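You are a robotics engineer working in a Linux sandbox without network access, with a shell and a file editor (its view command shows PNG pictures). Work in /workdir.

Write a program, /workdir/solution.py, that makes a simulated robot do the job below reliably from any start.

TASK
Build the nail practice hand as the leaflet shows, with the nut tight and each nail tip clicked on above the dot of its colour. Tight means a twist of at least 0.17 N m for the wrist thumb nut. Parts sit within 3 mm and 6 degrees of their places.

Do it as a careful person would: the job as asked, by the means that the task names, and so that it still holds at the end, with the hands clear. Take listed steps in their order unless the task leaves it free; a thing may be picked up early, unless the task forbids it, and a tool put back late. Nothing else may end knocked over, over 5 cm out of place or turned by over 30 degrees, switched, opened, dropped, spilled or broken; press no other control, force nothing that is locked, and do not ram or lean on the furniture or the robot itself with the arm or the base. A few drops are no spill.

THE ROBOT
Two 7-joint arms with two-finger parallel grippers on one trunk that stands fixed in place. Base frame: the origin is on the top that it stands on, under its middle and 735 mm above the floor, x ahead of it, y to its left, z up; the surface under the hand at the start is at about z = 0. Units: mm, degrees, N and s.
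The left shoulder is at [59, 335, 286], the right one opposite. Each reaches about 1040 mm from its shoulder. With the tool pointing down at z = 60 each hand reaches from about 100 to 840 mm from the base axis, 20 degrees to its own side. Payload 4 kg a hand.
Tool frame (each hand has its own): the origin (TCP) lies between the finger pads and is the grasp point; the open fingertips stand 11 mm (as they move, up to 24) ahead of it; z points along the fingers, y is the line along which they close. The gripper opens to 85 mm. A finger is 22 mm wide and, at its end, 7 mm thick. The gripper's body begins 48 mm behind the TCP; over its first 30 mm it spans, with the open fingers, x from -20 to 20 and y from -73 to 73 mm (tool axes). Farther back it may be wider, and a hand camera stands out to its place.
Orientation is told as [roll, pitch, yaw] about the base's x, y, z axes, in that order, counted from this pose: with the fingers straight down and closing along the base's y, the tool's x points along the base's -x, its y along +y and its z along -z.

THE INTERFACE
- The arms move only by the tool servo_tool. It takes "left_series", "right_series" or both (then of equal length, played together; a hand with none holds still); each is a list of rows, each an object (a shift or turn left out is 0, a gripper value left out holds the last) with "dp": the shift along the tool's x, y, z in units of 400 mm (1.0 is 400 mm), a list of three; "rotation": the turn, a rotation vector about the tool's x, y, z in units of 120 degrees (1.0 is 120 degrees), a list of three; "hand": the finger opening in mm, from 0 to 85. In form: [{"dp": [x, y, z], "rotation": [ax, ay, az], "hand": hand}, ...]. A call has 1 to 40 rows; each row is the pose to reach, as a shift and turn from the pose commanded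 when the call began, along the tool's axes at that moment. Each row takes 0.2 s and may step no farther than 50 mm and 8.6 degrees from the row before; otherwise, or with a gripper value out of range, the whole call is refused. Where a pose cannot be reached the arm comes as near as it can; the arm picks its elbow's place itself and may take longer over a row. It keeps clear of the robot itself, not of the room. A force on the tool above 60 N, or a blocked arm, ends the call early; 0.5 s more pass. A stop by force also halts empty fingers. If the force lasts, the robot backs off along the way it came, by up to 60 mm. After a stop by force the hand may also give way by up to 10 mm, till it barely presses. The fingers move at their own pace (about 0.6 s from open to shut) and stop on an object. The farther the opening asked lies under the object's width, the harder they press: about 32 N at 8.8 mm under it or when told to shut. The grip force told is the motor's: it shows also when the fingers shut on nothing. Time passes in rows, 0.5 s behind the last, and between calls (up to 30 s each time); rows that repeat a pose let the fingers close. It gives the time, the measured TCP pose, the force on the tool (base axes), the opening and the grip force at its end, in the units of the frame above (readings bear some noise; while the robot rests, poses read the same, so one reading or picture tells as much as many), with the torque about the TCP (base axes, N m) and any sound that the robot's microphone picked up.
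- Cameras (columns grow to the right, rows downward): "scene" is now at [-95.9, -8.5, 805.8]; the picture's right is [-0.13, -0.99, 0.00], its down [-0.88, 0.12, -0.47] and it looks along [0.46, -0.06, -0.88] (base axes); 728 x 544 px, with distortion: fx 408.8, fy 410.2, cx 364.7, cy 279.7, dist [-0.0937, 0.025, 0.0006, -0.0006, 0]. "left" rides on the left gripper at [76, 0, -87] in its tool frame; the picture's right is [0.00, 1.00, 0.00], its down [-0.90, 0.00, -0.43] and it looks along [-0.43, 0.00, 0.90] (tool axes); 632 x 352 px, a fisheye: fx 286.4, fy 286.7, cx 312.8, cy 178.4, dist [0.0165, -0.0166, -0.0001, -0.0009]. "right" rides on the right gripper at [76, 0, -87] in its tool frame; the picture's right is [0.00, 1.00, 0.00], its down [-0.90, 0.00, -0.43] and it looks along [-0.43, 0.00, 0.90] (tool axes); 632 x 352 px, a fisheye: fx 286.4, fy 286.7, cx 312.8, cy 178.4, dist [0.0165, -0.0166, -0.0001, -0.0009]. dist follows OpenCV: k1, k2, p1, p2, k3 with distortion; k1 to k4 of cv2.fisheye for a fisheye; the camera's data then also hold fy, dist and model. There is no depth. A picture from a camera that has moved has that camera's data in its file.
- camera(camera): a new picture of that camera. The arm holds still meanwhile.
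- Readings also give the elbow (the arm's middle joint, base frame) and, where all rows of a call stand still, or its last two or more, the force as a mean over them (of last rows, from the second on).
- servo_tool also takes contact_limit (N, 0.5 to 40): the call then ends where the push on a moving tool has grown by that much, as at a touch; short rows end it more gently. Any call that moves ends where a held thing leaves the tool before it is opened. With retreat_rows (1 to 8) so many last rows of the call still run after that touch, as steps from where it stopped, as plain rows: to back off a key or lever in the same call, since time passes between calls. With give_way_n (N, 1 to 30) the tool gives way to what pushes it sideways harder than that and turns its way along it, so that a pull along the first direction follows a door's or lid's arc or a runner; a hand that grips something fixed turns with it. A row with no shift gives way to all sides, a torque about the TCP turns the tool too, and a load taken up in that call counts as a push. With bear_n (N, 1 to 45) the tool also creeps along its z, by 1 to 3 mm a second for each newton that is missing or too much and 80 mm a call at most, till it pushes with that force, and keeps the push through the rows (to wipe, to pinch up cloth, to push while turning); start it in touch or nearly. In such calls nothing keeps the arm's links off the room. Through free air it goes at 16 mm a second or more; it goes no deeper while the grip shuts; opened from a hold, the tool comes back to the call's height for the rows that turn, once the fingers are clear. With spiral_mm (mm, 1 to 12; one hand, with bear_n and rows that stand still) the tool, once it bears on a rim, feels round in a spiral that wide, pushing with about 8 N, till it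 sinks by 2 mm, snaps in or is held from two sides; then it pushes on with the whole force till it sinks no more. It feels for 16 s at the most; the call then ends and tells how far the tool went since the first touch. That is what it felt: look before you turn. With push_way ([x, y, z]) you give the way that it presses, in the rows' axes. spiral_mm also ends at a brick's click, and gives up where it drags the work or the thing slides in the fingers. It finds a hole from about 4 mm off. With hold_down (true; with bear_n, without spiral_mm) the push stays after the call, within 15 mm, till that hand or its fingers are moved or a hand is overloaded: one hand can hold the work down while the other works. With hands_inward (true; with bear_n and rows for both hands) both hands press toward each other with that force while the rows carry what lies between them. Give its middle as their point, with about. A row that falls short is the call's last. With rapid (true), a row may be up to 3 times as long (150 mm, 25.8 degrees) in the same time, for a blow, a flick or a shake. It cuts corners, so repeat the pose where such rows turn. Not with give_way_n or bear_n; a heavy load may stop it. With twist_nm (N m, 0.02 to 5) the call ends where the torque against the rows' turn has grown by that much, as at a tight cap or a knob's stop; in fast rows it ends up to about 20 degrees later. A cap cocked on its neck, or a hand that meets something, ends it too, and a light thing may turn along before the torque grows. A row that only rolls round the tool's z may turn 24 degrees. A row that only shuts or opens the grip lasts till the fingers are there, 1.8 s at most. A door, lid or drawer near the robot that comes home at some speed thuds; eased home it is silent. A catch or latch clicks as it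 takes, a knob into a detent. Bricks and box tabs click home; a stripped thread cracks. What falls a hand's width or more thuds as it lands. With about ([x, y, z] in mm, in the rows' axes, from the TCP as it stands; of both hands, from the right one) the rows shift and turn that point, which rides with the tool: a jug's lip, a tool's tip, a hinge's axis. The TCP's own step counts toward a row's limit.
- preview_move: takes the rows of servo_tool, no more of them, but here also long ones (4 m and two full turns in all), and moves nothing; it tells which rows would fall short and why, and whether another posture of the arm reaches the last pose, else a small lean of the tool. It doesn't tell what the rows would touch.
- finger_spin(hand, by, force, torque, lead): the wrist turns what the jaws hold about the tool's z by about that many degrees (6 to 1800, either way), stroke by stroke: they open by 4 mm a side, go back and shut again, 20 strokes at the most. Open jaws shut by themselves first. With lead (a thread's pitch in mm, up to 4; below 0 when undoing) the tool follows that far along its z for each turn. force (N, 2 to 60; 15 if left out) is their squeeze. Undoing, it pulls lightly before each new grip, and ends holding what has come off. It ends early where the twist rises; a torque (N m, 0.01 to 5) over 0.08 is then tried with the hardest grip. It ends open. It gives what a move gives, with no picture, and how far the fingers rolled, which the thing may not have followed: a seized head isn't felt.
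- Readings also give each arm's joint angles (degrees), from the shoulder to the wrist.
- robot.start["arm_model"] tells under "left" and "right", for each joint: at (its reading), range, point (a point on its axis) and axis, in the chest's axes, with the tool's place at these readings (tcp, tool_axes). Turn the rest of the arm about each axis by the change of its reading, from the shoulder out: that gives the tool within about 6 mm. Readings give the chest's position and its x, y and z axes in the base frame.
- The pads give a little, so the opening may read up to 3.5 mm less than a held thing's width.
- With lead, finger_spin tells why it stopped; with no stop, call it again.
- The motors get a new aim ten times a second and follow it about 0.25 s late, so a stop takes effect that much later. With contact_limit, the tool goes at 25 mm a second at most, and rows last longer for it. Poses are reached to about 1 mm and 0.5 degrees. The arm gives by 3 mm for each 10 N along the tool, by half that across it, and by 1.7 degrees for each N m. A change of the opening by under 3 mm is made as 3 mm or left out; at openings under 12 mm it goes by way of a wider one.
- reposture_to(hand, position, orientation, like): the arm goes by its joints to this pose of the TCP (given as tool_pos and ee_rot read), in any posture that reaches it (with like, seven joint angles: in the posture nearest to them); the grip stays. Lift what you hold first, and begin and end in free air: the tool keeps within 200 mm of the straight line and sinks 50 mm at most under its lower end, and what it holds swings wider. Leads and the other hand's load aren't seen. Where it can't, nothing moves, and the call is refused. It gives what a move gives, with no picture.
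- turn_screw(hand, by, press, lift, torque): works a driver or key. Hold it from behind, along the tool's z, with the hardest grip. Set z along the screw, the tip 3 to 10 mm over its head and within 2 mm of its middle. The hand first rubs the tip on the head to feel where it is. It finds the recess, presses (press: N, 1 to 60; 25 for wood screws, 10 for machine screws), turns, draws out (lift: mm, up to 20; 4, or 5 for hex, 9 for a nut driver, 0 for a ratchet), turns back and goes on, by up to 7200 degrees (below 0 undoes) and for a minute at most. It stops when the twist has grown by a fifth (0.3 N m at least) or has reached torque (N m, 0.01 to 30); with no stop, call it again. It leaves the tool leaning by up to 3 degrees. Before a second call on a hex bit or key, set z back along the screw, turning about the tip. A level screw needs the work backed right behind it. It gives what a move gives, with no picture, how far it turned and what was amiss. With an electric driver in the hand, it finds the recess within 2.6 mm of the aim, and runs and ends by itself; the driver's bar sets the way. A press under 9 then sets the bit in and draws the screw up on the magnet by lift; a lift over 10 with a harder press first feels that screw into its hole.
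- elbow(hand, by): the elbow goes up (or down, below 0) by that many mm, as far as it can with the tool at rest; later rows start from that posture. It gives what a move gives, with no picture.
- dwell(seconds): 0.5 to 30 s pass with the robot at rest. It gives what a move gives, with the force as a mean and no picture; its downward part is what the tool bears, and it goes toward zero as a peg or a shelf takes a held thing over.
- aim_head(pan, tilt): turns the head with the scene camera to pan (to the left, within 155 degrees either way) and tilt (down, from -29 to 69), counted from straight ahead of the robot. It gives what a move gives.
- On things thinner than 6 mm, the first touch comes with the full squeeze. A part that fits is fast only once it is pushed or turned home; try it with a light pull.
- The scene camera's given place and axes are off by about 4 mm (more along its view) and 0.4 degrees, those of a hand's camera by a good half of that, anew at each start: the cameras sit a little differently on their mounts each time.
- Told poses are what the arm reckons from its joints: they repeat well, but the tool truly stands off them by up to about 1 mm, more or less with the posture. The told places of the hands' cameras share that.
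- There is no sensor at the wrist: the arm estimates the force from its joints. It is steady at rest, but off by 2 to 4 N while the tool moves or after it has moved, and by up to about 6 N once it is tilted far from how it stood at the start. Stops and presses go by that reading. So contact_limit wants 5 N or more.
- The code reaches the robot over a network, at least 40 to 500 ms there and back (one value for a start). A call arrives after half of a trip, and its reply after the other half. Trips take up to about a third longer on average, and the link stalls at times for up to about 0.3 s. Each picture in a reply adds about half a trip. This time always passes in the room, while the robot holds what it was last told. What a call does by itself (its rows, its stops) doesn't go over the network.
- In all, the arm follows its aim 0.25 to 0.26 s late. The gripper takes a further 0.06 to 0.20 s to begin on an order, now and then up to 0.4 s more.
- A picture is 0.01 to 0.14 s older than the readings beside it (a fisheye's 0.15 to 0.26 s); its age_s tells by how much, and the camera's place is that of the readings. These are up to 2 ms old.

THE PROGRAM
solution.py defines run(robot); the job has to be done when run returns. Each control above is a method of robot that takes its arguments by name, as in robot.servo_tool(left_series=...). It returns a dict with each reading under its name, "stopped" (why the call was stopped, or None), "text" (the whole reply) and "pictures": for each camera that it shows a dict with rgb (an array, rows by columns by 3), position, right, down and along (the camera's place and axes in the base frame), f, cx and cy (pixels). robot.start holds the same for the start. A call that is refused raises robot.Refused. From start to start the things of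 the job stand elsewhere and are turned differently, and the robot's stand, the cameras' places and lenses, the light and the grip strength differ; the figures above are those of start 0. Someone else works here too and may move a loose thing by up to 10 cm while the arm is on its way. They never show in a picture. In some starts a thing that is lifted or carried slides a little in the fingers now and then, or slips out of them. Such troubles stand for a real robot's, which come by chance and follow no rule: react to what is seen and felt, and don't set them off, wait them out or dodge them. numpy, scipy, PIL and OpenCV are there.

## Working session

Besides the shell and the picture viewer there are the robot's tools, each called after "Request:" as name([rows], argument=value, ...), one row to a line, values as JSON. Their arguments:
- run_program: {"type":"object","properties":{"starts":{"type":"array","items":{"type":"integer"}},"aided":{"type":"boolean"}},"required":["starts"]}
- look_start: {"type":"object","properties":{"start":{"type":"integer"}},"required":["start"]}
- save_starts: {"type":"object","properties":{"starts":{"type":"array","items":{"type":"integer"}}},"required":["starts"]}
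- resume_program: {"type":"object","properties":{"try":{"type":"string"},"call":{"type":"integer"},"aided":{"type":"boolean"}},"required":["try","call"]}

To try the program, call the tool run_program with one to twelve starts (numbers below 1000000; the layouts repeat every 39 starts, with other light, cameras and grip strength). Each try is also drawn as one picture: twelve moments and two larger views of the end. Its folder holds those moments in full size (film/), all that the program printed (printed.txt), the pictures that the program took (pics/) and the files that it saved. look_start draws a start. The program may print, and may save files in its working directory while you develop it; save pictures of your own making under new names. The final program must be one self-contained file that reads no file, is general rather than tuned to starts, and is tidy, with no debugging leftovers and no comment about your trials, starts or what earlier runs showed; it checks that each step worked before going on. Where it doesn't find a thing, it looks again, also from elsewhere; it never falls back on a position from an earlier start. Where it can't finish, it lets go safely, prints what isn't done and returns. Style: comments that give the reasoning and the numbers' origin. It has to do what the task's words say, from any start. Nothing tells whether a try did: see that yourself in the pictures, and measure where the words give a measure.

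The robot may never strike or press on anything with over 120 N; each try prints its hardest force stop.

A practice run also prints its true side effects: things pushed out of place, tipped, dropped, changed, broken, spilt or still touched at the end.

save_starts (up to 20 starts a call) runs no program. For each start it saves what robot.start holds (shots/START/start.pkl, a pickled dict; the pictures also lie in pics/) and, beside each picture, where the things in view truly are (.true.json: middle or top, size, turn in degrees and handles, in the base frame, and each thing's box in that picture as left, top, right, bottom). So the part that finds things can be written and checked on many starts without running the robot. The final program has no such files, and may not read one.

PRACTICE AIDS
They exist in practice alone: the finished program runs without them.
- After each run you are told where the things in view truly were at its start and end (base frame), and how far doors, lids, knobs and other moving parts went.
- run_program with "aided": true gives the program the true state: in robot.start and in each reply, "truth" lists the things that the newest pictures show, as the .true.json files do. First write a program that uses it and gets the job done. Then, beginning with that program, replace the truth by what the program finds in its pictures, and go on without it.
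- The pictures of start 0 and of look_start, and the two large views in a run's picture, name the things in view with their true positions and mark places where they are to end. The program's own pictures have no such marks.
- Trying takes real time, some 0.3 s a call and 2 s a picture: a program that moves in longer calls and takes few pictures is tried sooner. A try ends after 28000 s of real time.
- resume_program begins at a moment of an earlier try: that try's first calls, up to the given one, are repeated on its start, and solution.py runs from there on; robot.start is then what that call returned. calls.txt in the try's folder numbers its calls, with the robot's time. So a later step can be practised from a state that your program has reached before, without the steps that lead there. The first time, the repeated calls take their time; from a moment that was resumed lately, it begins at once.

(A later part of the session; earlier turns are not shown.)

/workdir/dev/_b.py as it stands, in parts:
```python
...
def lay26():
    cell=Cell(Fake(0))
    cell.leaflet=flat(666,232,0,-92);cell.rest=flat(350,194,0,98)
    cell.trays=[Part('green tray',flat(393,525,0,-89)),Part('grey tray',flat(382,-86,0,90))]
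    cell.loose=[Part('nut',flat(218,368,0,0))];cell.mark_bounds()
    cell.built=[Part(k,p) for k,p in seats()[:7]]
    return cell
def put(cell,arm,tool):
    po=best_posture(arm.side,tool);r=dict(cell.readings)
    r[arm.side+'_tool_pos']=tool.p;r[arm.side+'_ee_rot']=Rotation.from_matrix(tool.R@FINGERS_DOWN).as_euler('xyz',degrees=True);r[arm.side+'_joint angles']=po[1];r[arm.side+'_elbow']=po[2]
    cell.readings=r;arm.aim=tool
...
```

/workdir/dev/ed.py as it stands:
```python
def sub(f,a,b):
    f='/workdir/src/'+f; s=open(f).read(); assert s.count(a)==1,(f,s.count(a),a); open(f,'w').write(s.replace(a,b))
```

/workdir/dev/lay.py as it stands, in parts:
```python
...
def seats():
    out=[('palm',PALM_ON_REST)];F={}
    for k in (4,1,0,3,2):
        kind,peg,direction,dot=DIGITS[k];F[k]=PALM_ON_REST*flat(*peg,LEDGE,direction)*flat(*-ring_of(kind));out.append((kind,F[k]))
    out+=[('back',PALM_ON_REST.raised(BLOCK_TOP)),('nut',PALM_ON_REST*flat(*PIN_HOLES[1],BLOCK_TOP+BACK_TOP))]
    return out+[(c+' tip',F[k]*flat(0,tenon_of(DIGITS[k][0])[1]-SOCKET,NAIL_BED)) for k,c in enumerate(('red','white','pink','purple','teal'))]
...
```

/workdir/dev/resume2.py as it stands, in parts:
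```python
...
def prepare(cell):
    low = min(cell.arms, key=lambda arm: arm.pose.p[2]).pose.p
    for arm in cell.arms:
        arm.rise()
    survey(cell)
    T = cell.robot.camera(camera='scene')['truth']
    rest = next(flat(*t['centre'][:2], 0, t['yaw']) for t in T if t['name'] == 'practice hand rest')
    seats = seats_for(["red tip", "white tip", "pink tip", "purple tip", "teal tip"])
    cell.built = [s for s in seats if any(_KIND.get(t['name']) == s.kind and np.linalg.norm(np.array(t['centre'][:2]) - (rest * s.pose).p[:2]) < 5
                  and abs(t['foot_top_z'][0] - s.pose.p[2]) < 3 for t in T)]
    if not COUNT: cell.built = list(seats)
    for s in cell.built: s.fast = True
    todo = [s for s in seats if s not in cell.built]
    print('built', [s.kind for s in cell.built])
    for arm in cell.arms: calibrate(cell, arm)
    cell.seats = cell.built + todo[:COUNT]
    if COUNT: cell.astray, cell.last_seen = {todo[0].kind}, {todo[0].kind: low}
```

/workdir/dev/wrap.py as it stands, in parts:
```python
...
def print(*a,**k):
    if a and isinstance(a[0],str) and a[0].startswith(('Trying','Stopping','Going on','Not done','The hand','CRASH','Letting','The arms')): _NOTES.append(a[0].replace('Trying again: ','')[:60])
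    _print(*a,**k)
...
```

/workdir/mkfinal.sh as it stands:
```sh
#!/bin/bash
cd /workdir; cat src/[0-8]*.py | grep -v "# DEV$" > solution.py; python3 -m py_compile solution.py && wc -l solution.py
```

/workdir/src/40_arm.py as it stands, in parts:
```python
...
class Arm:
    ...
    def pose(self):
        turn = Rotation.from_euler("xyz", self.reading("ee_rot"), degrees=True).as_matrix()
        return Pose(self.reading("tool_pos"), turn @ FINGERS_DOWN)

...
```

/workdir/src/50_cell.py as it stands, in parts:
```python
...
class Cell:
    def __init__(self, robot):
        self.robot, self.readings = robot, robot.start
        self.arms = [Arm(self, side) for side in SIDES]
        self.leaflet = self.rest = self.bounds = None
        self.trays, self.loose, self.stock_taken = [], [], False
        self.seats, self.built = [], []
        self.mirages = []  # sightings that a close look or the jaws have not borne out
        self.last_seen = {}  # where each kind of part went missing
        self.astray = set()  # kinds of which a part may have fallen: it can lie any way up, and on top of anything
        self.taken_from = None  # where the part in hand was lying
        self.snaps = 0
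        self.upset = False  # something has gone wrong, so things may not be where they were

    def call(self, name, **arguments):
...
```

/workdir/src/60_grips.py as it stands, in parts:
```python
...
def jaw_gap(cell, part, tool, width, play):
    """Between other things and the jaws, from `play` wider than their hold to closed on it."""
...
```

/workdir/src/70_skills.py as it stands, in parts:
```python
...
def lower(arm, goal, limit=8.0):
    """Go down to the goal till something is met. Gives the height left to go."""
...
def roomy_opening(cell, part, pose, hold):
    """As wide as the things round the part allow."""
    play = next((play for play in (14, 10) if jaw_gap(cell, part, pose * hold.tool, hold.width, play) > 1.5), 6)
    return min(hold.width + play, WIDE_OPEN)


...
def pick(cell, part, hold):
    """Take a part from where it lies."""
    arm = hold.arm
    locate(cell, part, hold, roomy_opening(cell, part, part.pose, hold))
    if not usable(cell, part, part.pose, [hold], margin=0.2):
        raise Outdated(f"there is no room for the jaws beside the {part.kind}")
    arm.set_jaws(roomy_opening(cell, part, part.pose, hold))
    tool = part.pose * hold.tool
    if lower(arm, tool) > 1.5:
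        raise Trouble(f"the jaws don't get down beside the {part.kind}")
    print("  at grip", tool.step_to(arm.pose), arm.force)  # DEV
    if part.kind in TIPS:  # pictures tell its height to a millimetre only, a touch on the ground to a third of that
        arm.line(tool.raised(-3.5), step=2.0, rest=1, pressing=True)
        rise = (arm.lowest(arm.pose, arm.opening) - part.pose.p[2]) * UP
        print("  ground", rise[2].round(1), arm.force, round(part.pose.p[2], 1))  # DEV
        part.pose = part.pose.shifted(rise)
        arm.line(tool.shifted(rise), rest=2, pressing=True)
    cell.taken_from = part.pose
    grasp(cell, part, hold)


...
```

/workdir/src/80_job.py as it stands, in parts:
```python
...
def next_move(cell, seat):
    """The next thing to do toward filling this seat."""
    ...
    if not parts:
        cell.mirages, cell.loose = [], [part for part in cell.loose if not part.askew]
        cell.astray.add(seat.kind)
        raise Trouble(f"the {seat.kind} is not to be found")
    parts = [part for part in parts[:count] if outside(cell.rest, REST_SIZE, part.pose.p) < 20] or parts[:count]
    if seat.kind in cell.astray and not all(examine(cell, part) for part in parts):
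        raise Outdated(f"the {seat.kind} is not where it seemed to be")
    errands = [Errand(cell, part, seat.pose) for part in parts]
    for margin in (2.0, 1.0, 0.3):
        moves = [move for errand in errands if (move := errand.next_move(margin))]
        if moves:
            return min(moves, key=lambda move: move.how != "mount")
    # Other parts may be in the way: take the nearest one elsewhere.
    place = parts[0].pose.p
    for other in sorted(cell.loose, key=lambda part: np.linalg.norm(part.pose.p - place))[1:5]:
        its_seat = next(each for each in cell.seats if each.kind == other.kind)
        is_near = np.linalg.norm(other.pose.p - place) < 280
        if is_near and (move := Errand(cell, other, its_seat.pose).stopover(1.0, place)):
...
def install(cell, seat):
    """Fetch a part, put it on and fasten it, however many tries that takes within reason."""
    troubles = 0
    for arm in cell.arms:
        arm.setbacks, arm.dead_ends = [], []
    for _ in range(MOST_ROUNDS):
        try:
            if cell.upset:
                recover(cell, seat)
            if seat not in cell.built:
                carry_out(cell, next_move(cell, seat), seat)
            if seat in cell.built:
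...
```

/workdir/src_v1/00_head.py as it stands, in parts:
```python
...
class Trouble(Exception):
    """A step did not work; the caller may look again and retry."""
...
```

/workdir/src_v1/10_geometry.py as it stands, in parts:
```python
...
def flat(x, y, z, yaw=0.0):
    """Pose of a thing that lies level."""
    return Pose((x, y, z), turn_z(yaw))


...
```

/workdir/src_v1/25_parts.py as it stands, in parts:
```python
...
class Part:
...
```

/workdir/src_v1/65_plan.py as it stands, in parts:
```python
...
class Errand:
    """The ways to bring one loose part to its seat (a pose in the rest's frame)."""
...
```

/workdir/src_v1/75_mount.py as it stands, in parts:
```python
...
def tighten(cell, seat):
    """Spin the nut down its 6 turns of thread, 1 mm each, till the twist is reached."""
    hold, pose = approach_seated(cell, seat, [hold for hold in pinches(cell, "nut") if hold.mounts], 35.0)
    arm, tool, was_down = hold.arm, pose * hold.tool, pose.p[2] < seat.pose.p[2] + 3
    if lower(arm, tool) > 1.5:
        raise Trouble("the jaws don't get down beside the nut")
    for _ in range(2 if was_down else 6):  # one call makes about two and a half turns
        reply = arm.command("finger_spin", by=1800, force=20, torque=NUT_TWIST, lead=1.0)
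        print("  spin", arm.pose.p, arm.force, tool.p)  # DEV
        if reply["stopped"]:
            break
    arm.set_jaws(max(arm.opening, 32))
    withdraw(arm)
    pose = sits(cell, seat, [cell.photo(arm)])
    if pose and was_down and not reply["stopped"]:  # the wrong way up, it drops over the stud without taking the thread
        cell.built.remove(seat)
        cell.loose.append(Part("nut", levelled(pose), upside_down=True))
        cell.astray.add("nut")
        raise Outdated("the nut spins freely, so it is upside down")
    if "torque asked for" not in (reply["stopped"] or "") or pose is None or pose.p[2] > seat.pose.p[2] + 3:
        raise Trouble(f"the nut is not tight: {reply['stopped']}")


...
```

View /workdir/tmp/s143.png

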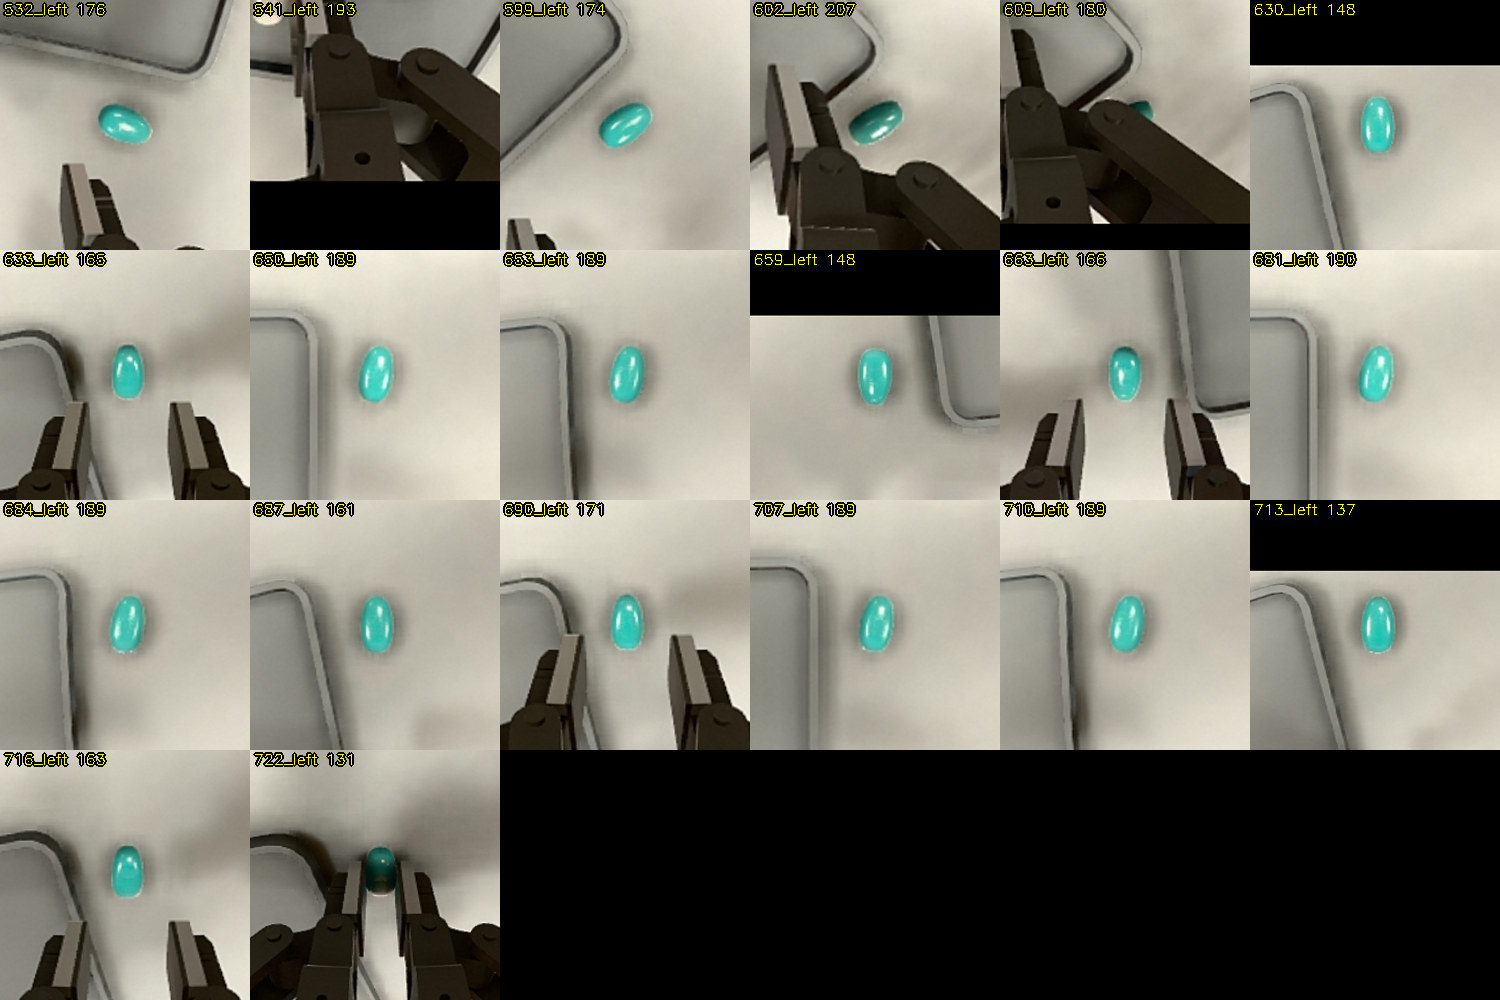

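```bash
cd /workdir/dev; cp -r ../src ../src_v2; cat > _a.py <<'E'
from ed import sub
sub('50_cell.py','''        self.snaps = 0
''','''        self.snaps = 0
        self.caution = 0.0  # more room to leave round the jaws, once they have met something that seemed clear
''')
sub('70_skills.py','''    play = next((play for play in (14, 10) if jaw_gap(cell, part, pose * hold.tool, hold.width, play) > 1.5), 6)
''','''    tool, least = pose * hold.tool, 1.5 + cell.caution
    play = next((play for play in (14, 10) if jaw_gap(cell, part, tool, hold.width, play) > least), 6)
''')
sub('70_skills.py','''    if lower(arm, tool) > 1.5:
        raise Trouble(f"the jaws don't get down beside the {part.kind}")
''','''    if lower(arm, tool) > 1.5:
        cell.caution = min(cell.caution + 2, 4)  # a tray's rim is known to about 2 mm
        raise Trouble(f"the jaws don't get down beside the {part.kind}")
''')
sub('80_job.py','''    for margin in (2.0, 1.0, 0.3):
''','''    for margin in sorted({2.0 + cell.caution, 2.0, 1.0, 0.3}, reverse=True):
''')
sub('80_job.py','''    troubles = 0
''','''    troubles, cell.caution = 0, 0.0
''')
sub('75_mount.py','''    if "torque asked for" not in (reply["stopped"] or "") or pose is None or pose.p[2] > seat.pose.p[2] + 3:
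        raise Trouble(f"the nut is not tight: {reply['stopped']}")
''','''    if "torque asked for" not in (reply["stopped"] or ""):
        raise Trouble(f"the nut is not tight: {reply['stopped']}")
    if pose is None or pose.p[2] > seat.pose.p[2] + 3:
        raise Trouble("the nut is not seen down on the back")
''')
E
python3 _a.py; export OMP_NUM_THREADS=1 OPENBLAS_NUM_THREADS=1; cat > _c.py <<'E'
from _b import *
cell=lay26();cell.loose=[Part('teal tip',flat(237,-199,0,-10))];cell.trays[1].pose=flat(383,-86,0,-90)
S=seats();cell.built=[Part(k,p) for k,p in S[:12]]
for a in cell.arms: put(cell,a,a.parking)
part=cell.loose[0]
for c in (0,2,4):
    cell.caution=c;t0=time.time();m=Errand(cell,part,S[12][1]).next_move(2.0+c);h=m.holds[0]
    print(c,m.how,h.arm.side,m.goal and sh(m.goal),'opening',roomy_opening(cell,part,part.pose,h),[round(jaw_gap(cell,part,part.pose*h.tool,h.width,p),1) for p in (14,10,6)],round(time.time()-t0,1))
E
python3 _c.py; cd ..; ./mkr2.sh 1
```

```text
0 mount left None opening 28.3 [np.float64(1.8), np.float64(3.7), np.float64(5.7)] 0.1
2 mount left None opening 24.3 [np.float64(1.8), np.float64(3.7), np.float64(5.7)] 0.1
4 slide left [ 231.6 -198.     0. ] yaw -10.0 tilt 0.0 opening 14.0 [10.0, 10.0, 10.0] 22.7
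2918 solution.py
```

Request:
resume_program(try="060_start31", call=244, aided=true)

```text
start 31: the program ran to its end; ended at 1041 s after 210 calls; force stops 0; side effects: none; picture: runs/062_start31/film.png
truly, at the start (base frame, mm): practice hand rest middle [308.0, 223.0, 31.0], turned -92.0 degrees; palm piece middle [434.0, 469.0, 16.0], turned -84.0 degrees; practice thumb middle [417.0, -142.0, 12.0], turned -88.0 degrees; practice finger middle [513.0, 126.0, 8.0], turned 19.0 degrees; practice long finger middle [409.0, -92.0, 12.0], turned -78.0 degrees; practice finger middle [428.0, -191.0, 12.0], turned -88.0 degrees; practice little finger middle [416.0, -44.0, 12.0], turned -88.0 degrees; hand back piece middle [371.0, 598.0, 10.0], turned -101.0 degrees; red nail tip middle [304.0, -4.0, 8.0], turned -33.0 degrees; white nail tip middle [315.0, -212.0, 8.0], turned -88.0 degrees; pink nail tip middle [234.0, -180.0, 4.0], turned 2.0 degrees; purple nail tip middle [237.0, -229.0, 4.0], turned 15.0 degrees; teal nail tip middle [307.0, -145.0, 8.0], turned 89.0 degrees; wrist thumb nut middle [189.0, 457.0, 7.0], turned -110.0 degrees; practice hand leaflet middle [663.0, 208.0, 133.0], turned -89.0 degrees; finger parts tray middle [398.0, -94.0, 5.0], turned -88.0 degrees
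truly, at the end (base frame, mm): practice hand rest middle [308.0, 223.0, 31.0], turned -92.0 degrees; palm piece middle [356.0, 232.0, 26.0], turned -91.0 degrees; practice thumb middle [417.0, -142.0, 12.0], turned -88.0 degrees; practice finger middle [513.0, 126.0, 8.0], turned 19.0 degrees; practice long finger middle [344.0, -90.0, 12.0], turned -80.0 degrees; practice finger middle [428.0, -191.0, 12.0], turned -88.0 degrees; practice little finger middle [292.0, 286.0, 34.0], turned -119.0 degrees; hand back piece middle [371.0, 598.0, 10.0], turned -101.0 degrees; red nail tip middle [304.0, -5.0, 8.0], turned -33.0 degrees; white nail tip middle [315.0, -212.0, 8.0], turned -88.0 degrees; pink nail tip middle [234.0, -180.0, 4.0], turned 2.0 degrees; purple nail tip middle [237.0, -229.0, 4.0], turned 15.0 degrees; teal nail tip middle [307.0, -145.0, 8.0], turned 89.0 degrees; palm parts tray middle [395.0, 532.0, 5.0], turned -84.0 degrees
                                                                                                                                                                                                                                                                                                                                                                                                                                                                                                                                                                                                                                                                                                                                                                                                                                                                                                                                                                                                                                                                                                                                                                                                                                                                                                                                                                                                                                                                                       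                                                                                                                                                                                                                                                                                                                                                                                                                                                                                                                                                                                                                                                                                                                                                                                                                                                                                                                                                           .
the jaws closed to 0.0 mm on the little finger. | The hand is built, its nut tight and all tips clicked on.
calls 211 real 506 cpu 168 t 1041.3
```

```bash
cd /workdir; grep -E "^(--|Trying|Planning|  examined|  gripped|built|CRASH)" runs/062_start31/printed.txt | cut -c1-170; ./mkfinal.sh; cd dev; python3 undef.py; awk 'length>120' ../solution.py; diff ../final_v2.py ../solution.py | grep -c '^>'; grep -n -i -E "truth|DEV|open\(|pickle|start [0-9]" ../solution.py | head
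```

```text
built ['palm']
  examined little finger [288.6 266.7  26.5] yaw -87.2 tilt 55.9 0.68 1.00 0.21 level 0.30 -0.30 T[288, 261] z9 yaw -66 tilt 56
  examined little finger [288.6 266.5  27.3] yaw -87.3 tilt 54.1 0.69 1.00 0.24 level 0.31 -0.27 T[288, 261] z9 yaw -66 tilt 56
-- carry little finger [('right', [3.0, 16.0])] [384.2  -4.2   4. ] yaw -88.3 tilt 0.0 110
  examined little finger [383.6   1.1   9.8] yaw -86.9 tilt 52.3 0.85 1.00 0.45 level 0.42 -0.13 T[383, -5] z0 yaw -82 tilt 53
-- turn little finger [('left', [-177.0, 42.0])] None 136
Trying again: the jaws closed to 0.0 mm on the little finger.
  examined little finger [378.7 -19.5   4.6] yaw -50.4 tilt 0.5 0.94 1.00 0.59 level 0.94 0.59 T[379, -19] z4 yaw -50 tilt 0
-- mount little finger [('right', [40.0, 0.0])] None 174
  gripped 15.2 28.2 [ 0.1 -0.3  0.   0.  -0.  -0. ] 0.96
2808 solution.py
undefined set()
unused {'run'} set()
9
1423:    def is_open(self, points, margin):
1712:        if cell.is_open(part.pose.p[None], 30)[0] and not cell.is_mirage(part):  # the leaflet's foot is a pale bar, too
1730:    unseen = dict.fromkeys(distances, grid[cell.is_open(grid, 10)])
2320:            self.open()
2351:            self.open()
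2353:    def open(self):
2448:                return clamp.open()
```

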